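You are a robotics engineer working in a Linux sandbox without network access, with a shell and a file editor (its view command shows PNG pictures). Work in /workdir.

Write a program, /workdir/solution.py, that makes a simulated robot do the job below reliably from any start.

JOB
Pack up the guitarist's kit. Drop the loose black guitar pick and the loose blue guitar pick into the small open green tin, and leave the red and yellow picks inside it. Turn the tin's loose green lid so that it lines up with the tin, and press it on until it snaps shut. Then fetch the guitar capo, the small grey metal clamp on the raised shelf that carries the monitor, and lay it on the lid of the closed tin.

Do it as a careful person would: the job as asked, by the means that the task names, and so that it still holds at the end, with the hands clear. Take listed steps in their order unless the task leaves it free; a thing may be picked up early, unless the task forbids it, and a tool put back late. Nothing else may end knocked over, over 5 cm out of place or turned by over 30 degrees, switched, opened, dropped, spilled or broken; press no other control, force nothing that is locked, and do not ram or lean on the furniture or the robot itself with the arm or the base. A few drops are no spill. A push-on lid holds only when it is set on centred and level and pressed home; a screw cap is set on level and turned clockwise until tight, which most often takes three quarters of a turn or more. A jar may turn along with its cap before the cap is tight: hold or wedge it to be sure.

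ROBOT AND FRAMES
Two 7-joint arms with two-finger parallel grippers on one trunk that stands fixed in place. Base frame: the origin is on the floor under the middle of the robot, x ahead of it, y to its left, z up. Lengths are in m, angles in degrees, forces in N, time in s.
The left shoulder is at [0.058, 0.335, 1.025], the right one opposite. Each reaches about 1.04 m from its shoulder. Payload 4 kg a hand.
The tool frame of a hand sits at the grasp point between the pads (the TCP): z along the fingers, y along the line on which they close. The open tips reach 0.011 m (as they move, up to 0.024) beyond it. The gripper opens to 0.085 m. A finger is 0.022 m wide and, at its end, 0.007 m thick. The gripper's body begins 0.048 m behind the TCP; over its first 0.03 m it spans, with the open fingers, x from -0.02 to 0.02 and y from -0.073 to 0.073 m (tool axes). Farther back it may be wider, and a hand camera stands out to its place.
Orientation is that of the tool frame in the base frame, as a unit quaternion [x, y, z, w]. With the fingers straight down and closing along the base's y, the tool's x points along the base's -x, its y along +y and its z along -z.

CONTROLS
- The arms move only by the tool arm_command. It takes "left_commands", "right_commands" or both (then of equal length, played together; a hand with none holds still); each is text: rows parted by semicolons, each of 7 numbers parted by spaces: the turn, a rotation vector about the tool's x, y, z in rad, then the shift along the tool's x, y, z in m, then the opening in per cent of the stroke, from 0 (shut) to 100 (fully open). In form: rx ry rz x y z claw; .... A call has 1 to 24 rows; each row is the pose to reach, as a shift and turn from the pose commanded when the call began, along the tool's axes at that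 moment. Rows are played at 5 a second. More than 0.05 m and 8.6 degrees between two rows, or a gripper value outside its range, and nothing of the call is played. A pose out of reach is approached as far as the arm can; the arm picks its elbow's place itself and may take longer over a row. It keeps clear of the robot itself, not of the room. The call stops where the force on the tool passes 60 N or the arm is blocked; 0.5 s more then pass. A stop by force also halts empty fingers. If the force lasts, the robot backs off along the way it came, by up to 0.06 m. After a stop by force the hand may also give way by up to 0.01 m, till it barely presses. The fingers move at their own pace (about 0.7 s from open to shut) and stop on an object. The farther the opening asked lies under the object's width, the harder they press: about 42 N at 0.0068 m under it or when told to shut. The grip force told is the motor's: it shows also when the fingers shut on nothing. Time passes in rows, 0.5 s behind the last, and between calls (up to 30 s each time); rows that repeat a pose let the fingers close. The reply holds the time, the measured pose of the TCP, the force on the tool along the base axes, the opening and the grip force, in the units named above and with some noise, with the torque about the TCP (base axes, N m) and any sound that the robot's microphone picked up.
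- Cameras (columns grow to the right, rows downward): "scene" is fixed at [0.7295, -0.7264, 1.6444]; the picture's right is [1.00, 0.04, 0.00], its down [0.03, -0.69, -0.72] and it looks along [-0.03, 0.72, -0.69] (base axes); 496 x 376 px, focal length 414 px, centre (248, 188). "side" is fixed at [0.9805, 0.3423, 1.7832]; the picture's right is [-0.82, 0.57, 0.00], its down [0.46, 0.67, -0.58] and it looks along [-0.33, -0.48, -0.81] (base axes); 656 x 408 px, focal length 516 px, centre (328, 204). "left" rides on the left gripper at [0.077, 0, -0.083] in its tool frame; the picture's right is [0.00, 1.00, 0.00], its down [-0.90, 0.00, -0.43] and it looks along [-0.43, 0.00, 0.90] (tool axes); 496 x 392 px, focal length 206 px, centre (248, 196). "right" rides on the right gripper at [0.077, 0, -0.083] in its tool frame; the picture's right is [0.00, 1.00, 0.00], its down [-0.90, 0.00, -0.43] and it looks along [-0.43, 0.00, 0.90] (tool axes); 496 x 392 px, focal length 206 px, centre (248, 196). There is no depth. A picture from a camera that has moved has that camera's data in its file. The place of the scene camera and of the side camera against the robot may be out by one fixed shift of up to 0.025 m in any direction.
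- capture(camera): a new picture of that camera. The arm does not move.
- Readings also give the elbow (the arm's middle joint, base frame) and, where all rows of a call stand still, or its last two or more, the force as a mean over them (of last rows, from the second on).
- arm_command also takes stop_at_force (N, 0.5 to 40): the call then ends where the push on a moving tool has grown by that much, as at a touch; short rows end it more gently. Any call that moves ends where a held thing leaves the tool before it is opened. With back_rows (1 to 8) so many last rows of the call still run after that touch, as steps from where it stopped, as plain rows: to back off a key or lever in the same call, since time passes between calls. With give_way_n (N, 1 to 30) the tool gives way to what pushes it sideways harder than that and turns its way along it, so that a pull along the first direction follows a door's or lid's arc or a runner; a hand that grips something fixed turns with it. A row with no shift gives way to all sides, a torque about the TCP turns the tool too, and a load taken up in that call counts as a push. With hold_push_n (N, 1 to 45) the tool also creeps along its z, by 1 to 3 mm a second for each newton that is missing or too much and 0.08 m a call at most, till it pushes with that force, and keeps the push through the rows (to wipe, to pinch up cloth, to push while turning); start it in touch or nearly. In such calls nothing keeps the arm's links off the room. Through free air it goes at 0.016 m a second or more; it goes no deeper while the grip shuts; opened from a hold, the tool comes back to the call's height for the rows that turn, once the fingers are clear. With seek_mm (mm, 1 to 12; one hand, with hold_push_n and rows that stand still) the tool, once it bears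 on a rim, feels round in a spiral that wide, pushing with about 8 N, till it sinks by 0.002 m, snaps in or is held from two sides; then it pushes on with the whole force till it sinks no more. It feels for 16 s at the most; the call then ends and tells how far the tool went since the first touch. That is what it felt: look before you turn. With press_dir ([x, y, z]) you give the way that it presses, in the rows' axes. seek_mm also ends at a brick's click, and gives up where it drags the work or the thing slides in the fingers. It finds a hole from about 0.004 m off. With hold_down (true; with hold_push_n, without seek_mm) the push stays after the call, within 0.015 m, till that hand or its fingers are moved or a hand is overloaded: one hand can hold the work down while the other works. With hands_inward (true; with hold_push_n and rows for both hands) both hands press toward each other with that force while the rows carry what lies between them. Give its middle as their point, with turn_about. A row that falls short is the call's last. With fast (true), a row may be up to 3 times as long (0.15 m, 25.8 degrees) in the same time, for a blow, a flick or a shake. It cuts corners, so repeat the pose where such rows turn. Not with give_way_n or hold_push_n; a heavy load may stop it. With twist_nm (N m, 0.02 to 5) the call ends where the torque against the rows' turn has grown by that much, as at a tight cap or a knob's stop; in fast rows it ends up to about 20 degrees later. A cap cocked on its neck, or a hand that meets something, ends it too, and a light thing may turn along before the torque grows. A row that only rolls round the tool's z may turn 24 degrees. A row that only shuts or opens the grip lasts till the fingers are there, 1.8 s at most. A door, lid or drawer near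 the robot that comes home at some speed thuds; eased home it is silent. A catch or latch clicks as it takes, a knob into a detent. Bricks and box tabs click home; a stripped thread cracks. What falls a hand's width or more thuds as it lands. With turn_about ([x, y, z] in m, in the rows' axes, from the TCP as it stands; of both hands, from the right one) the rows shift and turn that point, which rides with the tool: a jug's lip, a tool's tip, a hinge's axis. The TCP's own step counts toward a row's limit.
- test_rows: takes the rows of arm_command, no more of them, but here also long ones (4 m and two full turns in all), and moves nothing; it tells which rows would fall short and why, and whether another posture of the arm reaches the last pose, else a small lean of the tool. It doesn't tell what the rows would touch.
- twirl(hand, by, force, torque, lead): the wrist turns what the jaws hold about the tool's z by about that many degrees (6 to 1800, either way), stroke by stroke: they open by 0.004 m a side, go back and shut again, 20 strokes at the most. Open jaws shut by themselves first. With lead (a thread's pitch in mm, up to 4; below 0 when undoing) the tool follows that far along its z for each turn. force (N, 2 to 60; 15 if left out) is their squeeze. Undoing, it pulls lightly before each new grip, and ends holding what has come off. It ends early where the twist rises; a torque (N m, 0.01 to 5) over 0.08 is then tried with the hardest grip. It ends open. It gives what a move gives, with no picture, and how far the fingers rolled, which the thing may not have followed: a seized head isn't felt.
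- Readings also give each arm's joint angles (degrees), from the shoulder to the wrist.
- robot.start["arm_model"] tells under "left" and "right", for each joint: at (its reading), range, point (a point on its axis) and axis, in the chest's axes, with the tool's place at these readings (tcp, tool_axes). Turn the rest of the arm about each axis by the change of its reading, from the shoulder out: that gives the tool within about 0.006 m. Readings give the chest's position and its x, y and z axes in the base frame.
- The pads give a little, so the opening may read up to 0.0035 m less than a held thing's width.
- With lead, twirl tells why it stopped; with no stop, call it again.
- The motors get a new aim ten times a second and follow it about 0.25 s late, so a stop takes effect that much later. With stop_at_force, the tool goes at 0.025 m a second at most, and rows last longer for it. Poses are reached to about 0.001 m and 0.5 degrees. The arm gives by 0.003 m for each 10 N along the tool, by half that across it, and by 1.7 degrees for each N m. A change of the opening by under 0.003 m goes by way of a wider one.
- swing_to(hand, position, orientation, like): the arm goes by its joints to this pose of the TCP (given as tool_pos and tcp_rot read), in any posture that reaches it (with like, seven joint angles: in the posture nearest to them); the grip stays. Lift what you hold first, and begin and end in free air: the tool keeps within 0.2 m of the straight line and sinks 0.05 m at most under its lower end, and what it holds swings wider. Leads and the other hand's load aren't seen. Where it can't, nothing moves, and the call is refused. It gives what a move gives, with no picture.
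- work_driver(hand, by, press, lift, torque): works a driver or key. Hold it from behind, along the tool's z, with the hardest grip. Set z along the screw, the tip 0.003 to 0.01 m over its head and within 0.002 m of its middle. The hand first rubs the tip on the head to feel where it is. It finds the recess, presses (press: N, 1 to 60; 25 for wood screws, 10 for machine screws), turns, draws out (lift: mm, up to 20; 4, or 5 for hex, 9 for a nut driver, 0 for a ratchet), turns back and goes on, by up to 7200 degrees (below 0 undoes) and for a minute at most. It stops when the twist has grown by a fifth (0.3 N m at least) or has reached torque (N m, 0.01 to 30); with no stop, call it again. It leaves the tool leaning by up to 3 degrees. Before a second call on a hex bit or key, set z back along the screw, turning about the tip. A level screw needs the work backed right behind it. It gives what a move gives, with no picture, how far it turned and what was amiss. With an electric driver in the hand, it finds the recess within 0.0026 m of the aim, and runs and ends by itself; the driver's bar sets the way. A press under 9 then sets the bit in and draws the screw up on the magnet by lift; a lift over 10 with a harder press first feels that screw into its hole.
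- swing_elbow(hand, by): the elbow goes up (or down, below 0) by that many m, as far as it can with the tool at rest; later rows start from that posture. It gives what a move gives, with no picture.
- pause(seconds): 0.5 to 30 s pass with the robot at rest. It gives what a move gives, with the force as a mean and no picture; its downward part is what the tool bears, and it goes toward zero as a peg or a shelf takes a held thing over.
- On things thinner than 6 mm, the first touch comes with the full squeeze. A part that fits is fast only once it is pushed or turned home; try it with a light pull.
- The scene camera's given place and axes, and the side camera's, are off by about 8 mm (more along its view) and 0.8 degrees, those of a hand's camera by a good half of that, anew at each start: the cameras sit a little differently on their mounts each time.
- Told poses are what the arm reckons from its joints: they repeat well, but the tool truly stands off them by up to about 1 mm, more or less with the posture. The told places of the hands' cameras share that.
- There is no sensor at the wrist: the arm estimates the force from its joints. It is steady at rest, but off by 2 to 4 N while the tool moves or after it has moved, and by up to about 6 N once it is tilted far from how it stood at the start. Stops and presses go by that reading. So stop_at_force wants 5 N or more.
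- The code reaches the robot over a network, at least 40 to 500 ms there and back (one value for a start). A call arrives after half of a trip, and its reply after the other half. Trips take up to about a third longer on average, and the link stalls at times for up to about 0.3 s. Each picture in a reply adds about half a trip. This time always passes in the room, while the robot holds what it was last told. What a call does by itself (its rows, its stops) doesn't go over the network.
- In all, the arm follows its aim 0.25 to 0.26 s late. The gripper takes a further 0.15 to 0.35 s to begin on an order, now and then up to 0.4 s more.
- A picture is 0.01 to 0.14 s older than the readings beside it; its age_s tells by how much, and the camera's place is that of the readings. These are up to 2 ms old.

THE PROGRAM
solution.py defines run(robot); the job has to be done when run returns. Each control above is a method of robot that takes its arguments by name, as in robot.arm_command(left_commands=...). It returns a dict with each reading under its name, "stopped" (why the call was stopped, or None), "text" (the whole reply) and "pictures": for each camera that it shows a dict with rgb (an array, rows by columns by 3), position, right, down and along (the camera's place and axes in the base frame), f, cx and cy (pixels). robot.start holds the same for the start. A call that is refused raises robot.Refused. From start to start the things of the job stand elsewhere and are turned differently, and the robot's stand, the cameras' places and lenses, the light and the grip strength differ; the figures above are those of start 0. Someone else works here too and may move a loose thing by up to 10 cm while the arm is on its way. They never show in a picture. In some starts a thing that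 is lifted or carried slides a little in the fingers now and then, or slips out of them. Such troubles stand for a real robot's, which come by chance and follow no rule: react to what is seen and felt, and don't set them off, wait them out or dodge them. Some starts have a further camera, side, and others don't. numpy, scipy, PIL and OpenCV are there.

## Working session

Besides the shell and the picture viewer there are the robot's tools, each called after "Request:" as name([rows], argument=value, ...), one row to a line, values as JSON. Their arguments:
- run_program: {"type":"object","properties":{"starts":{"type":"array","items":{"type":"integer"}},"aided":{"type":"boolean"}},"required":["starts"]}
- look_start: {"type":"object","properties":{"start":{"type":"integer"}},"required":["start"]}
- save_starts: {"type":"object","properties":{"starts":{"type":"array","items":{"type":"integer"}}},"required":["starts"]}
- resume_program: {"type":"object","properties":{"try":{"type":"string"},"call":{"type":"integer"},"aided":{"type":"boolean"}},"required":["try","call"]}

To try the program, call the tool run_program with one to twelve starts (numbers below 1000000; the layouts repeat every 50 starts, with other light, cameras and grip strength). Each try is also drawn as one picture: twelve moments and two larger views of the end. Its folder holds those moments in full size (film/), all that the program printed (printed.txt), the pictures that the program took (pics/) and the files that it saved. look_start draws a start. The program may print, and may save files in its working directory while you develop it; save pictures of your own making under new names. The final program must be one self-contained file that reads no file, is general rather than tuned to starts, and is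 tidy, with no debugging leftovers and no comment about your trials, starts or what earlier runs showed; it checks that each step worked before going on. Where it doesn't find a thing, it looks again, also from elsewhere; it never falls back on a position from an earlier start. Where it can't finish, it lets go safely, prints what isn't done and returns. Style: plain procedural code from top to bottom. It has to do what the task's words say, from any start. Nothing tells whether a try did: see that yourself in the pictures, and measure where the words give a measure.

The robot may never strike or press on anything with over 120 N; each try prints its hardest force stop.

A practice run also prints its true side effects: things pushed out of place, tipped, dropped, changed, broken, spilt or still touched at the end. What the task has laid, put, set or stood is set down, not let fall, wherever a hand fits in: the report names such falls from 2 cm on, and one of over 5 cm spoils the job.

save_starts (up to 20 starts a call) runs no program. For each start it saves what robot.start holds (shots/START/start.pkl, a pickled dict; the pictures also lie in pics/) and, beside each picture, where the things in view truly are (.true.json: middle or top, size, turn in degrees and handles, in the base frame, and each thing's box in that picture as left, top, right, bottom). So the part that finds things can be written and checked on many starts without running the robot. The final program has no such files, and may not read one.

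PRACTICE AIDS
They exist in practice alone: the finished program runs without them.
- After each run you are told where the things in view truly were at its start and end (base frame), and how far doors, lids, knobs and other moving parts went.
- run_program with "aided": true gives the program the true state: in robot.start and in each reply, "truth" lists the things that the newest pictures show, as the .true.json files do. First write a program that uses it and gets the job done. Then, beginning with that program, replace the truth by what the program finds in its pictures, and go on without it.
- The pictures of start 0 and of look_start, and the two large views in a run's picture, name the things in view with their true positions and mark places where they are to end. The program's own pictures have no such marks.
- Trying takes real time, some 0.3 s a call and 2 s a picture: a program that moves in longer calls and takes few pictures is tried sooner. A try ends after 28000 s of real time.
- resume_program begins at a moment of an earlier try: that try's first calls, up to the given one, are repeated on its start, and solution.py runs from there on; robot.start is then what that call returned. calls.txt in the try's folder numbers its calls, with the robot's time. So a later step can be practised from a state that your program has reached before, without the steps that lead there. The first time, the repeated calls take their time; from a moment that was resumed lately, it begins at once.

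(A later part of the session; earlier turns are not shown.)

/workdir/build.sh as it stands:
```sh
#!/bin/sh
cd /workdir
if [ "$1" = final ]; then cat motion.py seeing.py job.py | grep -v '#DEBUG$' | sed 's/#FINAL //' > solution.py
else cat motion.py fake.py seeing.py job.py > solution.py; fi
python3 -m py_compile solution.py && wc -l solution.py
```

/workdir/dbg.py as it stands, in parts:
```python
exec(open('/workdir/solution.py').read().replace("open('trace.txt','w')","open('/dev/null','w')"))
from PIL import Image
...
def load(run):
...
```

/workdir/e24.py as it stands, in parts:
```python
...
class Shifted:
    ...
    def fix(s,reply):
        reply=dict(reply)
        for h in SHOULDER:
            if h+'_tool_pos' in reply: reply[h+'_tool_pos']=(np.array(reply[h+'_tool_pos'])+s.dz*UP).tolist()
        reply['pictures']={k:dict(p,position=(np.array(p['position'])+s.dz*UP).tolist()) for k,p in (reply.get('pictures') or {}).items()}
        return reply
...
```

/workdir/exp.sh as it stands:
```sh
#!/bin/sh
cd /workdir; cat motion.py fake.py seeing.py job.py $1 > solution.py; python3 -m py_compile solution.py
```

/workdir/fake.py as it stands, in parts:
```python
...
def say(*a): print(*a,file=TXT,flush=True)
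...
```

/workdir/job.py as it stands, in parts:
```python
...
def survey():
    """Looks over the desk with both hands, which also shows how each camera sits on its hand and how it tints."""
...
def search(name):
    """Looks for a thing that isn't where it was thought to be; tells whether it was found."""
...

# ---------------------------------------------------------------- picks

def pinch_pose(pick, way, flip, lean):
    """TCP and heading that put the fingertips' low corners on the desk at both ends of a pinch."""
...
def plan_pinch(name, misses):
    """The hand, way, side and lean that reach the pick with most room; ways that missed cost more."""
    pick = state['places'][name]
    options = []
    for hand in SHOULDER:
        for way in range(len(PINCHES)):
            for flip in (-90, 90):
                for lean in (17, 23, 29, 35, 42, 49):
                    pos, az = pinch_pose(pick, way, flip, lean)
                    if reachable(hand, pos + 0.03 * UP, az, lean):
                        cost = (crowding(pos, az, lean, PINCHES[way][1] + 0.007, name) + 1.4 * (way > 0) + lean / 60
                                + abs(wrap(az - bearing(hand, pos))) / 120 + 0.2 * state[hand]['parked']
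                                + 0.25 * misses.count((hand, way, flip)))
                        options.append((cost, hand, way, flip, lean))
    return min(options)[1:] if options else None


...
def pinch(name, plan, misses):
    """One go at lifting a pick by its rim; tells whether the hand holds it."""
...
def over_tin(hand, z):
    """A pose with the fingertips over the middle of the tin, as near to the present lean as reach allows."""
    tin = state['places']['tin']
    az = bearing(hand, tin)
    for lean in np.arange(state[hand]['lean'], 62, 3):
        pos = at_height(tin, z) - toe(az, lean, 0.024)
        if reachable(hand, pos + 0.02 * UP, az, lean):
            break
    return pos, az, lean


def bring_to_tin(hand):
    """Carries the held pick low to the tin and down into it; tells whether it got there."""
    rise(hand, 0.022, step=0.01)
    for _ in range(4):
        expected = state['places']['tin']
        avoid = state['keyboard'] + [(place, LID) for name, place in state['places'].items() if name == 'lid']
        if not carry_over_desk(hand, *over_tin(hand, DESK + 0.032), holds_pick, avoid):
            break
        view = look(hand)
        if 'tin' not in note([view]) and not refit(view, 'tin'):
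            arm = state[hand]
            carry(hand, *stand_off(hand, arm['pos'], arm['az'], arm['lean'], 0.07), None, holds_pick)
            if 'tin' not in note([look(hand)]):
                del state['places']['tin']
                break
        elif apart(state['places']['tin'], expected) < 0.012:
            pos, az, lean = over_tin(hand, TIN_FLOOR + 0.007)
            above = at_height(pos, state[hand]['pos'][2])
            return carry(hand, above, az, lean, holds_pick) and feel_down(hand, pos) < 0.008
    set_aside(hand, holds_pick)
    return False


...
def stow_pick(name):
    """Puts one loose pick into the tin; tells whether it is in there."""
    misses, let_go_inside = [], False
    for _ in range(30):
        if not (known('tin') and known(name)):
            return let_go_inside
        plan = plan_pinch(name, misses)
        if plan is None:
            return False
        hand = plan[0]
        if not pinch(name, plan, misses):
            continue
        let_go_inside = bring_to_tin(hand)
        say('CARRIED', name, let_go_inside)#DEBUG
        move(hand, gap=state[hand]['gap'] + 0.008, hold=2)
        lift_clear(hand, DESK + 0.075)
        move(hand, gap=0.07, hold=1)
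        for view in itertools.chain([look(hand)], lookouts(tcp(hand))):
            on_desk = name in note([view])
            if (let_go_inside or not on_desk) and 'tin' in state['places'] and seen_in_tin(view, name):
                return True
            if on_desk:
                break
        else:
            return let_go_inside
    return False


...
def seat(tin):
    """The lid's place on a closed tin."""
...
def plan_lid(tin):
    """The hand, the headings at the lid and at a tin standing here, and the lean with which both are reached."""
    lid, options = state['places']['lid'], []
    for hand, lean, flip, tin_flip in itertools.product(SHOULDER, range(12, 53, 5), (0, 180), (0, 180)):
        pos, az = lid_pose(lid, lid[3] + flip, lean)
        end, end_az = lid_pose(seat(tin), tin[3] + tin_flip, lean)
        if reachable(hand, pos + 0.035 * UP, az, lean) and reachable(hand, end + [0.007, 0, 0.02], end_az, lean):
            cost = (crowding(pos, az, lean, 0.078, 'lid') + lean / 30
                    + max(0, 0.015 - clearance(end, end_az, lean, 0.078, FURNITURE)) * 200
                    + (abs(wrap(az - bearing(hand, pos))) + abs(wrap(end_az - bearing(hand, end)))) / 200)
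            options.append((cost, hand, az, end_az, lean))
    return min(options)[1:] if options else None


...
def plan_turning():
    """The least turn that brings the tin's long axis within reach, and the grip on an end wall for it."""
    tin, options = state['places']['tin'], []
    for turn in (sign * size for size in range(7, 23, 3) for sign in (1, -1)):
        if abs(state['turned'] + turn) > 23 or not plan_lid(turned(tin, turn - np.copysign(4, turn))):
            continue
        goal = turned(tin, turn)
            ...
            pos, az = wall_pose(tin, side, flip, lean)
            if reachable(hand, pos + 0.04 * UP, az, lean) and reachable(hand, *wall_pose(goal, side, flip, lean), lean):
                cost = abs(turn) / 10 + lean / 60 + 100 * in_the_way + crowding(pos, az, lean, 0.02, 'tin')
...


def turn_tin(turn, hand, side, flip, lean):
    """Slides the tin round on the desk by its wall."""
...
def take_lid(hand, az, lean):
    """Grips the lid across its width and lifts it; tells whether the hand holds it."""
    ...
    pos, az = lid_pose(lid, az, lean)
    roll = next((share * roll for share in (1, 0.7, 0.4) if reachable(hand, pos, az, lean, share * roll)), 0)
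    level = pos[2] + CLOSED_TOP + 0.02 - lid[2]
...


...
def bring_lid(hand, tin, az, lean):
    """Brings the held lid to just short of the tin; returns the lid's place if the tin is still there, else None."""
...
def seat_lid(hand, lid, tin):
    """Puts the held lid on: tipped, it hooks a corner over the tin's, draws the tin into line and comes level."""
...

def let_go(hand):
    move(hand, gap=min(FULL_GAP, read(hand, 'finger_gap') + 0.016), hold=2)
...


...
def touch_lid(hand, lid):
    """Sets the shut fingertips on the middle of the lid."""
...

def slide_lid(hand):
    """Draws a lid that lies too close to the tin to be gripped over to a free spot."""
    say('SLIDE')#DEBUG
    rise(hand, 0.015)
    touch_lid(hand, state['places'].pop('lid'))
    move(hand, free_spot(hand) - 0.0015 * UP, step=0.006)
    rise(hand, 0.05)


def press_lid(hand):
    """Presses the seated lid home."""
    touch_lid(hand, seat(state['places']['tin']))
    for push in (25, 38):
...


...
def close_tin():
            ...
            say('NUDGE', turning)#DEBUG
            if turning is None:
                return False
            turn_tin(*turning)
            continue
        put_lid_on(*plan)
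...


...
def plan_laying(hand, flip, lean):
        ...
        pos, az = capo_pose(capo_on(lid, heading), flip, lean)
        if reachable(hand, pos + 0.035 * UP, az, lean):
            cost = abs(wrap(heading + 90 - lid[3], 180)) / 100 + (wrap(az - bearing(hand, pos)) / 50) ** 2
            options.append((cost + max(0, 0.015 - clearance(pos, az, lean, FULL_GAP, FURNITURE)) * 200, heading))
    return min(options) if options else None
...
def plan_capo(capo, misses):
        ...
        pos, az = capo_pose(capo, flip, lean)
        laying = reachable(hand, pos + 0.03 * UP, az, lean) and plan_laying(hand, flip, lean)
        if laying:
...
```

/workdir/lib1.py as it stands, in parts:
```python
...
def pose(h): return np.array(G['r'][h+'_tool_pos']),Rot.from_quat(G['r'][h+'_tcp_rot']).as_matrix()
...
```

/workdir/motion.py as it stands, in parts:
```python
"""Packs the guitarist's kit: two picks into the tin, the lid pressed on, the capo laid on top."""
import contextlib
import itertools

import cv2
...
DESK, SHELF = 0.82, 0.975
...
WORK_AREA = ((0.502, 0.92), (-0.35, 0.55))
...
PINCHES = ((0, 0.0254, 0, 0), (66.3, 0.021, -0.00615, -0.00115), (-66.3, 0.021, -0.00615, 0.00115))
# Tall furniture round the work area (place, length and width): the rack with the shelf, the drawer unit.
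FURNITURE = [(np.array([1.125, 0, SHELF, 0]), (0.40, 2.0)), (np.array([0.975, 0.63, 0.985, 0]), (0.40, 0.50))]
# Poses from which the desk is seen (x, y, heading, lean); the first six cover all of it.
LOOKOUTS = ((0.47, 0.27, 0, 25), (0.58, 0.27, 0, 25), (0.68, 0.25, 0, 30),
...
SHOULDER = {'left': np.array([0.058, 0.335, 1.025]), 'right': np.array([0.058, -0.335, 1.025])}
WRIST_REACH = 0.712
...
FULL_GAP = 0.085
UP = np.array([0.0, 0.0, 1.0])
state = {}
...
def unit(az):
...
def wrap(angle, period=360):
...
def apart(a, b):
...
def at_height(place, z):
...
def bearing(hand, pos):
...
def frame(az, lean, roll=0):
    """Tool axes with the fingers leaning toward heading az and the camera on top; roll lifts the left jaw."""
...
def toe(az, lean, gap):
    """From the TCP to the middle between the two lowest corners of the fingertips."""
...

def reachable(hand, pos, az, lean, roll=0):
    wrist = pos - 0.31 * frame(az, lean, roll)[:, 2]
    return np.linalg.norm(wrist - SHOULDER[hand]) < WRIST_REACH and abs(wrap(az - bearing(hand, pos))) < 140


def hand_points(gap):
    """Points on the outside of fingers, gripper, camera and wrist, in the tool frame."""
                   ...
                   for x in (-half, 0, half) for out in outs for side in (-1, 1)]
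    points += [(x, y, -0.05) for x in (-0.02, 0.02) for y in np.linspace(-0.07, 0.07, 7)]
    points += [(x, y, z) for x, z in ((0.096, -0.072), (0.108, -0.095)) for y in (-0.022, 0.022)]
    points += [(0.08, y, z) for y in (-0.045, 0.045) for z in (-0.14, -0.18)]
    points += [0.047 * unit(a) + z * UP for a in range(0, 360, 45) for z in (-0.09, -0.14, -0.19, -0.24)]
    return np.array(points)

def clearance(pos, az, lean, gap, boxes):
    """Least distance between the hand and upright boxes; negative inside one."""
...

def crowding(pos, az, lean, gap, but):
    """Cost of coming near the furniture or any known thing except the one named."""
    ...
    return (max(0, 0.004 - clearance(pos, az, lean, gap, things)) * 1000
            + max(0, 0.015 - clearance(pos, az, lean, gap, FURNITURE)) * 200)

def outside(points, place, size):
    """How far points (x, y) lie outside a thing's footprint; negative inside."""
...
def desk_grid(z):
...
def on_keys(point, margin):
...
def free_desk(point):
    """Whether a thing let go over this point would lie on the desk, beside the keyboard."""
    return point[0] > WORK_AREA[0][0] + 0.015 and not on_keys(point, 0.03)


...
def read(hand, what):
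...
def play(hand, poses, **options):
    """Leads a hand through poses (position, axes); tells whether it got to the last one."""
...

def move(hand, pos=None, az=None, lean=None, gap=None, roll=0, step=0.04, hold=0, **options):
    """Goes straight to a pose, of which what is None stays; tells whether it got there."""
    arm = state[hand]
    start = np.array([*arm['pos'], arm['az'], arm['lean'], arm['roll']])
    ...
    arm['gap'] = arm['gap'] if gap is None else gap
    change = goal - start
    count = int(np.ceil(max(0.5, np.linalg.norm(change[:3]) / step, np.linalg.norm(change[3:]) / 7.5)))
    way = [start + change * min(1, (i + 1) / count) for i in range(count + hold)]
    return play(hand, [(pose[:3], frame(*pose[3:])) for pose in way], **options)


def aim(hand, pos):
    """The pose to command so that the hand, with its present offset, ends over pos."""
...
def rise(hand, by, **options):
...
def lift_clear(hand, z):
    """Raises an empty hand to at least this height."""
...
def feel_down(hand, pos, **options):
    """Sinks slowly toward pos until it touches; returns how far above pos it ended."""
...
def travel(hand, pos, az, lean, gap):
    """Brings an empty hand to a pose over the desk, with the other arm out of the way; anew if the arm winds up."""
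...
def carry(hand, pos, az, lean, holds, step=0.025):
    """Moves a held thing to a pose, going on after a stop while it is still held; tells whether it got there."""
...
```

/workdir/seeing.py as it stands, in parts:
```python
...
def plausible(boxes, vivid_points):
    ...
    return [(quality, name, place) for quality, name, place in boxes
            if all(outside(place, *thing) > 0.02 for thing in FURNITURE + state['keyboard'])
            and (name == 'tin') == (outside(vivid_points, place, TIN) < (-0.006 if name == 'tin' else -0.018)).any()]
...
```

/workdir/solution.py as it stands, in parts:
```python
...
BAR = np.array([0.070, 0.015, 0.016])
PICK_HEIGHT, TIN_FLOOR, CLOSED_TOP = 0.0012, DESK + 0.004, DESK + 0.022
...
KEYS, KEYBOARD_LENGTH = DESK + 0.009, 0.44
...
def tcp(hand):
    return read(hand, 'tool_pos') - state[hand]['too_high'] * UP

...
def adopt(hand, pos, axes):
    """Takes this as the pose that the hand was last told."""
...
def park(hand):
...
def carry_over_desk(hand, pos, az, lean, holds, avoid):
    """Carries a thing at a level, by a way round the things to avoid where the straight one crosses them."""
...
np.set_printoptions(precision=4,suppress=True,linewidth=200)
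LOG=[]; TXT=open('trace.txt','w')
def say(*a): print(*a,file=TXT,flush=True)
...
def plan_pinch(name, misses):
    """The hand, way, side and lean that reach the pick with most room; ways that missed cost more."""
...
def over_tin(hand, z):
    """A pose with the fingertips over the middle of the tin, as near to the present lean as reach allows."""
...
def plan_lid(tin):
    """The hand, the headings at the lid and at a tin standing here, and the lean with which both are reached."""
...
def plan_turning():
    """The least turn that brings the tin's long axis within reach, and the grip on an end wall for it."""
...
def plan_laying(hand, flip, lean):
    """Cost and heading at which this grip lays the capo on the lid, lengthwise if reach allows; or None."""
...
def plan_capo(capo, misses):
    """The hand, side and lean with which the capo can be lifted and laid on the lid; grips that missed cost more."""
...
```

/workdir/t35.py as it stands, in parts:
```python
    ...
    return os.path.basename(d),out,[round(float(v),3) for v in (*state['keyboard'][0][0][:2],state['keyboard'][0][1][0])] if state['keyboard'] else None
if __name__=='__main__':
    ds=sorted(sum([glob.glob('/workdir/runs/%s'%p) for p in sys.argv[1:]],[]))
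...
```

```bash
cd /workdir && python3 - <<'E'
def sub(path,pairs):
    s=open(path).read()
    for a,b in pairs:
        assert s.count(a)==1,(path,a,s.count(a))
        s=s.replace(a,b)
    open(path,'w').write(s)
sub('motion.py',[
("import contextlib\n","import contextlib\nimport functools\n"),
("""# Tall furniture round the work area (place, length and width): the rack with the shelf, the drawer unit.
FURNITURE = [(np.array([1.125, 0, SHELF, 0]), (0.40, 2.0)), (np.array([0.975, 0.63, 0.985, 0]), (0.40, 0.50))]
""","""# Tall furniture (place, length and width), with y counted from the keyboard's left end:
# the rack with the shelf, its cheek, the drawer unit and its knob.
FURNITURE = (((1.125, 0, SHELF, 0), (0.40, 2.0)), ((0.99, 0.529, SHELF, 0), (0.20, 0.04)),
             ((0.962, 0.792, 0.982, 0), (0.40, 0.50)), ((0.762, 0.67, 0.92, 0), (0.05, 0.10)))
# Sidesteps (x, y) by which a way is led round the furniture.
SIDESTEPS = ((0, -0.04), (-0.04, 0), (0, -0.08), (-0.07, -0.07), (0, -0.14), (-0.14, 0), (-0.14, -0.14))
"""),
("""def reachable(hand, pos, az, lean, roll=0):
    wrist = pos - 0.31 * frame(az, lean, roll)[:, 2]
    return np.linalg.norm(wrist - SHOULDER[hand]) < WRIST_REACH and abs(wrap(az - bearing(hand, pos))) < 140


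def hand_points""","""def in_reach(hand, pos, az, lean, roll=0):
    wrist = pos - 0.31 * frame(az, lean, roll)[:, 2]
    return np.linalg.norm(wrist - SHOULDER[hand]) < WRIST_REACH and abs(wrap(az - bearing(hand, pos))) < 140


@functools.lru_cache
def hand_points"""),
("""    points += [(x, y, -0.05) for x in (-0.02, 0.02) for y in np.linspace(-0.07, 0.07, 7)]
    points += [(x, y, z) for x, z in ((0.096, -0.072), (0.108, -0.095)) for y in (-0.022, 0.022)]
    points += [(0.08, y, z) for y in (-0.045, 0.045) for z in (-0.14, -0.18)]
    points += [0.047 * unit(a) + z * UP for a in range(0, 360, 45) for z in (-0.09, -0.14, -0.19, -0.24)]
""","""    points += [(x, y, z) for x in (-0.02, 0.02) for y in np.linspace(-0.07, 0.07, 7) for z in (-0.05, -0.07)]
    points += [(x, y, z) for x, z in ((0.07, -0.075), (0.096, -0.072), (0.108, -0.095)) for y in (-0.022, 0, 0.022)]
    points += [(0.08, y, z) for y in (-0.045, 0, 0.045) for z in (-0.14, -0.18)]
    points += [0.047 * unit(a) - back * UP for a in range(0, 360, 45) for back in np.arange(0.09, 0.34, 0.03)]
"""),
("""def crowding(pos, az, lean, gap, but):""",'''def furniture():
    """The furniture, placed by the keyboard; until that is seen, as near as it can stand."""
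    end = max((place[1] + size[1] / 2 for place, size in state['keyboard']), default=-0.16)
    return [(np.add(place, [0, end, 0, 0]), size) for place, size in FURNITURE]


def reachable(hand, pos, az, lean, above=0):
    """Whether the open hand gets to this pose, and to the one so far above it, clear of the furniture."""
    return all(in_reach(hand, each, az, lean) and clearance(each, az, lean, FULL_GAP, furniture()) > 0.006
               for each in (pos + above * UP, pos))


def crowding(pos, az, lean, gap, but):'''),
("max(0, 0.015 - clearance(pos, az, lean, gap, FURNITURE)) * 200)","max(0, 0.02 - clearance(pos, az, lean, gap, furniture())) * 200)"),
('''    """Whether a thing let go over this point would lie on the desk, beside the keyboard."""
    return point[0] > WORK_AREA[0][0] + 0.015 and not on_keys(point, 0.03)
''','''    """Whether a thing let go over this point would lie on the desk, beside the keyboard and off the furniture."""
    return (point[0] > WORK_AREA[0][0] + 0.015 and not on_keys(point, 0.03)
            and all(outside(point, *box) > 0.095 for box in furniture()))
'''),
('''def move(hand, pos=None, az=None, lean=None, gap=None, roll=0, step=0.04, hold=0, **options):
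    """Goes straight to a pose, of which what is None stays; tells whether it got there."""
''','''def steps_along(corners, step):
    """Poses (x, y, z, heading, lean, roll) at short steps from each corner of a way to the next."""
    poses = []
    for start, goal in zip(corners, corners[1:]):
        count = np.ceil(max(0.5, np.linalg.norm((goal - start)[:3]) / step, np.linalg.norm((goal - start)[3:]) / 7.5))
        poses += list(np.linspace(start, goal, int(count) + 1)[1:])
    return poses


def route(start, goal, gap):
    """The corners of a way, straight unless the furniture is in it, and whether it draws very near to that."""
    def room(poses):
        return min(clearance(pose[:3], *pose[3:5], gap, furniture()) for pose in poses)
    ways = [[start, goal]]
    for sidestep in SIDESTEPS:
        first, last = np.array([start, goal]) + [*sidestep, 0, 0, 0, 0]
        ways += [[start, last, last, goal], [start, first, first, goal], [start, first, first, last, last, goal]]
    enough = min(0.02, room([start, goal]) - 0.002)
    way = next((way for way in ways if room(steps_along(way, 0.01)) > enough), ways[0])
    return way, room(steps_along(way, 0.01)) < min(0.006, room([start]) - 0.001)


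def move(hand, pos=None, az=None, lean=None, gap=None, roll=0, step=0.04, hold=0, **options):
    """Goes to a pose, of which what is None stays, and gently where it may touch; tells whether it got there."""
'''),
('''    change = goal - start
    count = int(np.ceil(max(0.5, np.linalg.norm(change[:3]) / step, np.linalg.norm(change[3:]) / 7.5)))
    way = [start + change * min(1, (i + 1) / count) for i in range(count + hold)]
    return play(hand, [(pose[:3], frame(*pose[3:])) for pose in way], **options)
''','''    way, tight = route(start, goal, arm['gap'])
    if len(way) > 2 or tight: say('ROUTE', [(c - start)[:3] for c in way[1:]], tight)#DEBUG
    if tight:
        options.setdefault('stop_at_force', 8)
    return play(hand, [(pose[:3], frame(*pose[3:])) for pose in steps_along(way, step) + [goal] * hold], **options)
'''),
])
sub('seeing.py',[("FURNITURE + state['keyboard']","furniture() + state['keyboard']")])
s=open('job.py').read()
# move the general helpers ahead of the picks
a=s.index('def let_go(hand):'); b=s.index('def press_lid(hand):')
s=s[:a]+s[b:]
helpers='''# ---------------------------------------------------------------- making room

def let_go(hand):
    move(hand, gap=min(FULL_GAP, read(hand, 'finger_gap') + 0.016), hold=2)
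    lift_clear(hand, DESK + 0.07)


def free_spot(hand):
    """The nearest point at the hand's height that lies over a free part of the desk, with a free way to it."""
    arm, options = state[hand], []
    boxes = [place for name, place in state['places'].items() if name not in state['loose']]
    for spot in filter(free_desk, desk_grid(arm['pos'][2])):
        if all(apart(spot, box) > 0.125 for box in boxes) and reachable(hand, spot, arm['az'], arm['lean']):
            way = np.linspace(arm['pos'], spot, 8)
            blocked = sum(crowding(pos, arm['az'], arm['lean'], arm['gap'], None) for pos in way)
            options.append((apart(spot, arm['pos']) + blocked / 200, spot))
    return min(options, key=lambda option: option[0])[1] if options else arm['pos']


def set_aside(hand, holds):
    """Lays what the hand still holds on the nearest free part of the desk, and lifts the hand away."""
    if holds(hand):
        carry(hand, free_spot(hand), None, None, holds)
    if holds(hand):
        feel_down(hand, at_height(state[hand]['pos'], DESK))
    let_go(hand)


def touch_top(hand, place):
    """Sets the shut fingertips on a thing."""
    az, lean = state[hand]['az'], state[hand]['lean']
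    pos = place[:3] - toe(az, lean, 0)
    move(hand, gap=0, hold=2)
    move(hand, aim(hand, pos) + 0.012 * UP, az, lean, stop_at_force=8)
    feel_down(hand, at_height(state[hand]['pos'], pos[2] - 0.006))


def slide_free(name):
    """Draws a thing that the jaws can't get round over to a free spot with the fingertips; tells whether they could."""
    place, options = state['places'].pop(name), []
    for hand, az, lean in itertools.product(SHOULDER, range(-90, 91, 10), (25, 35, 45, 55)):
        point = place[:3] - 0.003 * unit(az)
        pos = point - toe(az, lean, 0)
        if in_reach(hand, pos + 0.035 * UP, az, lean) and clearance(pos, az, lean, 0, furniture()) > -0.002:
            cost = crowding(pos, az, lean, 0, name) + lean / 60 + abs(wrap(az - bearing(hand, pos))) / 120
            options.append((cost, hand, az, lean, point))
    if options:
        _, hand, az, lean, point = min(options)
        say('SLIDE', name, hand, az, lean)#DEBUG
        travel(hand, point - toe(az, lean, 0) + 0.035 * UP, az, lean, 0)
        touch_top(hand, point)
        rise(hand, -0.001)
        move(hand, free_spot(hand) - 0.0005 * UP, step=0.006, stop_at_force=15)
        rise(hand, 0.05)
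        state['places'][name] = state[hand]['pos']
    return bool(options) and search(name)


'''
k='# ---------------------------------------------------------------- picks'
s=s.replace(k,helpers+k)
open('job.py','w').write(s)
sub('job.py',[
('''    """The hand, way, side and lean that reach the pick with most room; ways that missed cost more."""
    pick = state['places'][name]
    options = []
    for hand in SHOULDER:
        for way in range(len(PINCHES)):
            for flip in (-90, 90):
                for lean in (17, 23, 29, 35, 42, 49):
                    pos, az = pinch_pose(pick, way, flip, lean)
                    if reachable(hand, pos + 0.03 * UP, az, lean):
                        cost = (crowding(pos, az, lean, PINCHES[way][1] + 0.007, name) + 1.4 * (way > 0) + lean / 60
                                + abs(wrap(az - bearing(hand, pos))) / 120 + 0.2 * state[hand]['parked']
                                + 0.25 * misses.count((hand, way, flip)))
                        options.append((cost, hand, way, flip, lean))
''','''    """The hand, way, side and lean that reach the pick with most room, or None; ways that missed cost more."""
    pick, options = state['places'][name], []
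    for hand, way, flip, lean in itertools.product(SHOULDER, range(len(PINCHES)), (-90, 90), (17, 23, 29, 35, 42, 49)):
        pos, az = pinch_pose(pick, way, flip, lean)
        tight = crowding(pos, az, lean, PINCHES[way][1] + 0.007, name)
        if reachable(hand, pos, az, lean, 0.03) and tight < 5:
            cost = (tight + 1.4 * (way > 0) + lean / 60 + abs(wrap(az - bearing(hand, pos))) / 120
                    + 0.2 * state[hand]['parked'] + 0.25 * misses.count((hand, way, flip)))
            options.append((cost, hand, way, flip, lean))
'''),
('''    az = bearing(hand, tin)
    for lean in np.arange(state[hand]['lean'], 62, 3):
        pos = at_height(tin, z) - toe(az, lean, 0.024)
        if reachable(hand, pos + 0.02 * UP, az, lean):
''','''    for aside, lean in itertools.product((0, 25, -25, 50), np.arange(state[hand]['lean'], 62, 3)):
        az = bearing(hand, tin) + aside
        pos = at_height(tin, z) - toe(az, lean, 0.024)
        if reachable(hand, pos, az, lean, 0.02):
'''),
('''                break
        elif apart(state['places']['tin'], expected) < 0.012:
            pos, az, lean = over_tin''','''                break
        if apart(state['places']['tin'], expected) < 0.012:
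            pos, az, lean = over_tin'''),
('''        if plan is None:
            return False
        hand = plan[0]
        if not pinch(name, plan, misses):
            continue
''','''        if plan is None and not slide_free(name):
            return False
        if plan is None or not pinch(name, plan, misses):
            continue
        hand = plan[0]
'''),
("reachable(hand, pos + 0.035 * UP, az, lean) and reachable(hand, end + [0.007, 0, 0.02], end_az, lean)",
 "reachable(hand, pos, az, lean, 0.035) and reachable(hand, end + [0.007, 0, 0], end_az, lean, 0.02)"),
("max(0, 0.015 - clearance(end, end_az, lean, 0.078, FURNITURE)) * 200","max(0, 0.02 - clearance(end, end_az, lean, 0.078, furniture())) * 200"),
("if reachable(hand, pos + 0.04 * UP, az, lean) and","if reachable(hand, pos, az, lean, 0.04) and"),
("if reachable(hand, pos, az, lean, share * roll))","if in_reach(hand, pos, az, lean, share * roll))"),
("    touch_lid(hand, seat(state['places']['tin']))","    touch_top(hand, seat(state['places']['tin']))"),
('''        slide_lid(hand)
    else:
        lid = bring_lid(hand, tin, tin_az, lean) if take_lid(hand, lid_az, lean) and flat else None
        if lid is not None and seat_lid(hand, lid, tin):
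            move(hand, gap=0.078, hold=2)
            rise(hand, 0.03)
            if not state['snapped']:
                press_lid(hand)
            say('SNAP', state['snapped'])#DEBUG
        else:
            set_aside(hand, holds_lid)
''','''        slide_free('lid')
        return
    lid = bring_lid(hand, tin, tin_az, lean) if take_lid(hand, lid_az, lean) and flat else None
    if lid is not None and seat_lid(hand, lid, tin):
        move(hand, gap=0.078, hold=2)
        rise(hand, 0.03)
        if not state['snapped']:
            press_lid(hand)
        say('SNAP', state['snapped'])#DEBUG
    else:
        set_aside(hand, holds_lid)
'''),
('''            if turning is None:
                return False
            turn_tin(*turning)
''','''            if turning is not None:
                turn_tin(*turning)
            elif free_desk(state['places']['lid']) or not slide_free('lid'):
                return False
'''),
('''        if reachable(hand, pos + 0.035 * UP, az, lean):
            cost = abs(wrap(heading''','''        if reachable(hand, pos, az, lean, 0.035):
            cost = abs(wrap(heading'''),
("max(0, 0.015 - clearance(pos, az, lean, FULL_GAP, FURNITURE)) * 200","max(0, 0.02 - clearance(pos, az, lean, FULL_GAP, furniture())) * 200"),
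("laying = reachable(hand, pos + 0.03 * UP, az, lean) and","laying = reachable(hand, pos + 0.01 * UP, az, lean, 0.02) and"),
])
E
./build.sh; awk 'length>120' solution.py | grep -v 'DEBUG' | cut -c1-100 | head -20; cat motion_080.py fake.py seeing_080.py job_080.py > old_solution.py
```

```text
1543 solution.py
    r=state['reply']; ax=goal[1]; az=np.degrees(np.arctan2(ax[0,1],-ax[1,1])); goal=np.array([*goal[
    say('  %s t=%.0f'%(hand[0],r['time']),goal[:3],'%.0f %.0f'%tuple(goal[3:]),'err',((tcp(hand)-goa
    LOG.append(dict(pic=picture,hand=hand,tag=tag,gap=float(read(hand,'finger_gap')),force=float(rea
        ts=[t for t in state.get('truth') or [] if t['name']=={'tin':'pick tin','lid':'tin lid','clo
            msg='off %s z %.1f turn %.1f tilt %s'%(((p[:2]-t['centre'][:2])*1000).round(1),(p[2]-t['
```

```bash
cd /workdir && cat > t51.py <<'E'
import sys,json,glob,time
src=open(sys.argv[1]).read().replace("open('trace.txt','w')","open('/dev/null','w')")
exec(src)
NEW='def furniture' in src
def truefurn(sh): return [(np.array([1.125,0,SHELF,0]),(0.40,2.0)),(np.array([0.992,0.4145+sh,SHELF,0]),(0.20,0.023)),(np.array([0.962,0.686+sh,0.98,0]),(0.40,0.50))]
rec={}
def play(hand,poses,**o):
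    arm=state[hand]; prev=np.array([*arm['pos'],arm['az'],arm['lean']])
    for pos,axes in poses:
        assert np.linalg.norm(pos-arm['pos'])<0.05
        adopt(hand,pos,axes); cur=np.array([*arm['pos'],arm['az'],arm['lean']])
        for p in np.linspace(prev,cur,5)[1:]:
            c=clearance(p[:3],p[3],p[4],arm['gap'],rec['F']); k='g' if 'stop_at_force' in o else 'f'; rec[k]=min(rec[k],c)
        prev=cur
    state['reply'][hand+'_tool_pos']=arm['pos']; rec['rows']+=len(poses)
    return True
def twist(hand): return 0
def search(name): return True
def setup(sh,places):
    state.update(reply={},places=places,keyboard=[(np.array([0.755,-0.106+sh-0.22,KEYS,0]),(0.115,0.44))],loose=['blue'],cover='lid',lid_handled=False,snapped=False,turned=0,no_capo=[])
    for h,y in (('left',0.46),('right',-0.46)):
        state[h]={'gap':FULL_GAP,'parked':True,'too_high':0.0}; adopt(h,np.array([0.4,y,1.1]),frame(0,15)); state['reply'][h+'_tool_pos']=state[h]['pos']
    rec.update(F=truefurn(sh),f=1,g=1,rows=0)
def cycle():
    plan=plan_pinch('blue',[]); slid=False
    if plan is None:
        if not NEW or not slide_free('blue'): return 'none'
        slid=True
        h=min(SHOULDER,key=lambda h:state[h]['parked']); state['places']['blue']=np.array([*(state[h]['pos']+toe(state[h]['az'],state[h]['lean'],0))[:2],DESK+PICK_HEIGHT,rng.uniform(0,360)])
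        plan=plan_pinch('blue',[])
        if plan is None: return 'slide,none'
    hand,way,flip,lean=plan; pos,az=pinch_pose(state['places']['blue'],way,flip,lean)
    travel(hand,pos+0.03*UP,az,lean,0.05); move(hand,pos+0.015*UP,az,gap=0.032,stop_at_force=8); feel_down(hand,pos); rise(hand,0.032,gap=0.024)
    carry_over_desk(hand,*over_tin(hand,DESK+0.032),lambda h:True,[]); lift_clear(hand,DESK+0.075); park(hand)
    travel(hand,pos+0.03*UP,az,lean,0.05); park(hand)
    return 'slide' if slid else 'pinch'
rng=np.random.default_rng(1)
if __name__=='__main__':
  import collections
  for label,xr,yr in (('corner',(0.72,0.89),(0.28,0.38)),('wall',(0.76,0.88),(0.38,0.424)),('rack',(0.88,0.92),(-0.1,0.39)),('front',(0.66,0.75),(0.40,0.55))):
    res=collections.Counter(); f=[];g=[]; t=time.time()
    for i in range(80):
        sh=rng.choice([-0.05,0,0.05]); p=np.array([rng.uniform(*xr),rng.uniform(*yr)+sh,DESK+PICK_HEIGHT,rng.uniform(0,360)])
        setup(sh,{'blue':p,'tin':np.array([rng.uniform(0.54,0.8),rng.uniform(-0.05,0.1)+sh,DESK+0.02,rng.uniform(0,180)]),'lid':np.array([0.63,0.2+sh,DESK+0.008,0])})
        res[cycle()]+=1; f.append(rec['f']); g.append(rec['g'])
    f,g=np.array(f),np.array(g)
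    print(label,dict(res),'fast: hits',(f<0).sum(),'min %.4f'%f.min(),'guarded: hits',(g<0).sum(),'min %.4f'%g.min(),'%.2f s'%((time.time()-t)/80),flush=True)
E
(python3 t51.py old_solution.py > o1.txt 2>&1 &) ; python3 t51.py solution.py; sleep 2; echo OLD; cat o1.txt
```

```text
corner {'pinch': 79, 'slide': 1} fast: hits 0 min 0.0126 guarded: hits 0 min 0.0147 0.34 s
wall {'slide': 49, 'pinch': 31} fast: hits 4 min -0.0035 guarded: hits 4 min -0.0034 0.53 s
rack {'slide': 32, 'none': 7, 'pinch': 41} fast: hits 2 min -0.0019 guarded: hits 2 min -0.0019 0.49 s
front {'pinch': 69, 'slide': 11} fast: hits 0 min 0.0028 guarded: hits 0 min 0.0028 0.37 s
OLD
corner {'pinch': 80} fast: hits 1 min -0.0050 guarded: hits 1 min -0.0050 0.19 s
wall {'pinch': 80} fast: hits 54 min -0.0579 guarded: hits 39 min -0.0579 0.19 s
rack {'pinch': 80} fast: hits 39 min -0.0199 guarded: hits 34 min -0.0170 0.20 s
front {'pinch': 80} fast: hits 9 min -0.0099 guarded: hits 4 min -0.0076 0.19 s
```

Request:
save_starts(starts=[40,41,42,43,44,45,46,47,48,49])

```text
shots/40: start.pkl, pics/000_scene.true.json, pics/000_right.true.json, pics/000_left.true.json, pics/000_side.true.json
shots/41: start.pkl, pics/000_scene.true.json, pics/000_right.true.json, pics/000_left.true.json, pics/000_side.true.json
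shots/42: start.pkl, pics/000_scene.true.json, pics/000_right.true.json, pics/000_left.true.json, pics/000_side.true.json
shots/43: start.pkl, pics/000_scene.true.json, pics/000_right.true.json, pics/000_left.true.json, pics/000_side.true.json
shots/44: start.pkl, pics/000_scene.true.json, pics/000_right.true.json, pics/000_left.true.json, pics/000_side.true.json
shots/45: start.pkl, pics/000_scene.true.json, pics/000_right.true.json, pics/000_left.true.json, pics/000_side.true.json
shots/46: start.pkl, pics/000_scene.true.json, pics/000_right.true.json, pics/000_left.true.json, pics/000_side.true.json
shots/47: start.pkl, pics/000_scene.true.json, pics/000_right.true.json, pics/000_left.true.json, pics/000_side.true.json
shots/48: start.pkl, pics/000_scene.true.json, pics/000_right.true.json, pics/000_left.true.json, pics/000_side.true.json
shots/49: start.pkl, pics/000_scene.true.json, pics/000_right.true.json, pics/000_left.true.json, pics/000_side.true.json
```

```bash
cd /workdir && cat > t52.py <<'E'
__name__='x'
exec(open('t51.py').read())
for s in range(50):
    T={}
    for f in glob.glob(f'shots/{s}/pics/*.true.json'):
        for t in json.load(open(f))['things']: T[(t['name'],tuple(np.round(t['centre'][:2],3)))]=t
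    T=list(T.values()); g=lambda n:[t for t in T if t['name']==n]
    if not g('tin lid'): print(s,'no data'); continue
    sh=round(g('tin lid')[0]['centre'][1]-0.2,2)
    P=lambda t,z,d:np.array([*t['centre'][:2],z,t['yaw']+d])
    picks=[P(t,DESK+PICK_HEIGHT,-90) for t in g('guitar pick') if t['centre'][2]<0.823]
    setup(sh,{'tin':P(g('pick tin')[0],0.84,90),'lid':P(g('tin lid')[0],0.828,90),'black':picks[0],'blue':picks[1]})
    out=[plan_pinch(n,[]) for n in ('black','blue')]
    del state['places']['black'],state['places']['blue']
    l=plan_lid(state['places']['tin']); out.append(l and (l[0],round(l[1]),round(l[2]),l[3])); 
    if l is None: out.append(plan_turning()); out[-1]=out[-1] and tuple(round(v) if not isinstance(v,str) else v for v in out[-1])
    state['places']={'closed tin':seat(state['places']['tin'])}
    for d in (-0.05,0,0.05):
        c=plan_capo(np.array([0.987,-0.309+sh+d,SHELF+BAR[2],-3,1]),[]); out.append(c and (*c,plan_laying(*c)[1]))
    print(s,*out)
E
python3 t52.py solution.py > o2.txt & python3 t52.py old_solution.py > o1.txt; wait; diff o1.txt o2.txt | cut -c1-230; grep -c None o2.txt;  grep None o2.txt | cut -c1-200; grep 'no data' o2.txt
```

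```text
7c7
< 6 ('right', 0, -90, 17) ('left', 0, 90, 49) ('left', 0, 66, 12) ('right', 0, 55, 20) ('right', 0, 55, 20) ('right', 0, 55, 20)
---
> 6 ('right', 0, -90, 17) ('left', 0, 90, 17) ('left', 0, 66, 12) ('right', 0, 55, 20) ('right', 0, 55, 20) ('right', 0, 55, 20)
14c14
< 13 ('right', 0, -90, 17) ('left', 1, -90, 49) ('left', 0, 365, 32) ('right', 0, 55, 40) ('right', 0, 55, 40) ('right', 0, 55, 40)
---
> 13 ('right', 0, -90, 17) None ('left', 0, 365, 32) ('right', 0, 55, 40) ('right', 0, 55, 40) ('right', 0, 55, 40)
17c17
< 16 ('left', 0, -90, 17) ('left', 0, -90, 42) ('left', 0, 321, 12) ('right', 0, 55, 50) ('right', 0, 55, 50) ('right', 0, 55, 50)
---
> 16 ('left', 0, -90, 17) ('left', 0, -90, 35) ('left', 0, 321, 12) ('right', 0, 55, 50) ('right', 0, 55, 50) ('right', 0, 55, 50)
22c22
< 21 ('right', 0, -90, 23) ('left', 0, 90, 29) ('left', 0, -22, 12) ('right', 0, 55, 40) ('right', 0, 55, 40) ('right', 0, 55, 40)
---
> 21 ('right', 0, -90, 23) ('left', 0, 90, 42) ('left', 0, -22, 12) ('right', 0, 55, 40) ('right', 0, 55, 40) ('right', 0, 55, 40)
35c35
< 34 ('right', 0, -90, 35) ('left', 2, 90, 29) ('left', 0, -80, 37) ('right', 0, 55, 10) ('right', 0, 55, 10) ('right', 0, 55, 10)
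---
> 34 ('right', 0, -90, 35) ('left', 2, 90, 17) ('left', 0, -80, 37) ('right', 0, 55, 10) ('right', 0, 55, 10) ('right', 0, 55, 10)
39,40c39,40
< 38 ('right', 0, 90, 17) ('left', 0, -90, 35) None (13, 'right', -86, 90, 25) ('right', 0, 55, 10) ('right', 0, 55, 10) ('right', 0, 55, 10)
< 39 ('right', 0, -90, 17) ('left', 1, -90, 35) ('left', 0, 237, 12) ('right', 0, 55, 20) ('right', 0, 55, 20) ('right', 0, 55, 20)
---
> 38 ('right', 0, 90, 17) ('left', 0, -90, 42) None (13, 'right', -86, 90, 25) ('right', 0, 55, 10) ('right', 0, 55, 10) ('right', 0, 55, 10)
> 39 ('right', 0, -90, 17) ('left', 2, 90, 35) ('left', 0, 237, 12) ('right', 0, 55, 20) ('right', 0, 55, 20) ('right', 0, 55, 20)
43,44c43,44
< 42 ('left', 0, -90, 17) ('left', 2, 90, 49) ('left', 0, -45, 12) ('right', 0, 55, 40) ('right', 0, 55, 40) ('right', 0, 55, 40)
< 43 ('left', 0, 90, 17) ('left', 1, -90, 42) ('left', 0, 13, 12) ('right', 0, 55, 50) ('right', 0, 55, 50) ('right', 0, 55, 50)
---
> 42 ('left', 0, -90, 17) ('left', 1, -90, 17) ('left', 0, -45, 12) ('right', 0, 55, 40) ('right', 0, 55, 40) ('right', 0, 55, 40)
> 43 ('left', 0, 90, 17) ('left', 0, -90, 23) ('left', 0, 13, 12) ('right', 0, 55, 50) ('right', 0, 55, 50) ('right', 0, 55, 50)
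47c47
< 46 ('left', 1, 90, 17) ('left', 0, -90, 42) ('left', 0, -28, 12) ('right', 0, 55, 50) ('right', 0, 55, 50) ('right', 0, 55, 50)
---
> 46 ('left', 1, 90, 17) ('left', 0, -90, 17) ('left', 0, -28, 12) ('right', 0, 55, 50) ('right', 0, 55, 50) ('right', 0, 55, 50)
3
4 ('left', 0, -90, 17) ('left', 0, 90, 17) None (-7, 'left', 270, 90, 20) ('right', 0, 55, 20) ('right', 0, 55, 20) ('right', 0, 55, 20)
13 ('right', 0, -90, 17) None ('left', 0, 365, 32) ('right', 0, 55, 40) ('right', 0, 55, 40) ('right', 0, 55, 40)
38 ('right', 0, 90, 17) ('left', 0, -90, 42) None (13, 'right', -86, 90, 25) ('right', 0, 55, 10) ('right', 0, 55, 10) ('right', 0, 55, 10)
```

```bash
cd /workdir && cat > e25.py <<'E'

def pack(todo):
    survey()
    state['loose'].remove('black'); state['places'].pop('black',None)
    print('blue', stow_pick('blue'))
E
./exp.sh e25.py
```

```text
(no output)
```

Request:
resume_program(try="080_start42", call=87, aided=true)

```text
start 42: the program ran to its end; ended at 451 s after 136 calls; force stops 0; side effects: none; picture: runs/083_start42/film.png
truly, at the start (base frame, m): guitar pick middle [0.64, 0.108, 0.821], turned -174.0 degrees; pick tin middle [0.622, 0.025, 0.83], turned -135.0 degrees; guitar pick middle [0.788, 0.35, 0.821], turned 119.0 degrees; guitar capo middle [0.988, -0.308, 0.987], turned -93.0 degrees; tin lid middle [0.63, 0.2, 0.824], turned -90.0 degrees
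truly, at the end (base frame, m): guitar pick middle [0.622, 0.024, 0.826], turned -147.0 degrees; pick tin middle [0.622, 0.025, 0.83], turned -135.0 degrees; guitar pick middle [0.62, 0.03, 0.827], turned 39.0 degrees; guitar capo middle [0.988, -0.308, 0.987], turned -93.0 degrees; tin lid middle [0.63, 0.2, 0.824], turned -90.0 degrees; gel wrist rest middle [0.596, -0.609, 0.828]; pop filter middle [0.378, -0.865, 1.02], turned to -0.0 degrees (shut 0.0, open -60.0); keypad zero key middle [0.71, -0.471, 0.827], slid to -0.0 (shut 0.0, open 0.002); keypad enter key middle [0.719, -0.517, 0.827], slid to -0.0 (shut 0.0, open 0.002); second shift key middle [0.728, -0.364, 0.827], slid to -0.0 (shut 0.0, open 0.002); instant print middle [0.825, 0.472, 0.981], turned -86.0 degrees
truly, parts that move: forward arrow key slides from 0 (shut) to 2 (open) mm: -0 at the start, -0 to -0 on the way, -0 at the end; keypad zero key slides from 0 (shut) to 2 (open) mm: -0 at the start, -0 to -0 on the way, -0 at the end; keypad dot key slides from 0 (shut) to 2 (open) mm: -0 at the start, -0 to -0 on the way, -0 at the end; second ctrl key slides from 0 (shut) to 2 (open) mm: -0 at the start, -0 to -0 on the way, -0 at the end; pop filter turns from 0 (shut) to -60 (open) degrees: -0 at the start, -0 to -0 on the way, -0 at the end; keypad enter key slides from 0 (shut) to 2 (open) mm: -0 at the start, -0 to -0 on the way, -0 at the end; up arrow key slides from 0 (shut) to 2 (open) mm: -0 at the start, -0 to -0 on the way, -0 at the end; keypad two key slides from 0 (shut) to 2 (open) mm: -0 at the start, -0 to -0 on the way, -0 at the end
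blue True
Not done: black pick into the tin, blue pick into the tin, lid pressed on, capo on the lid
```

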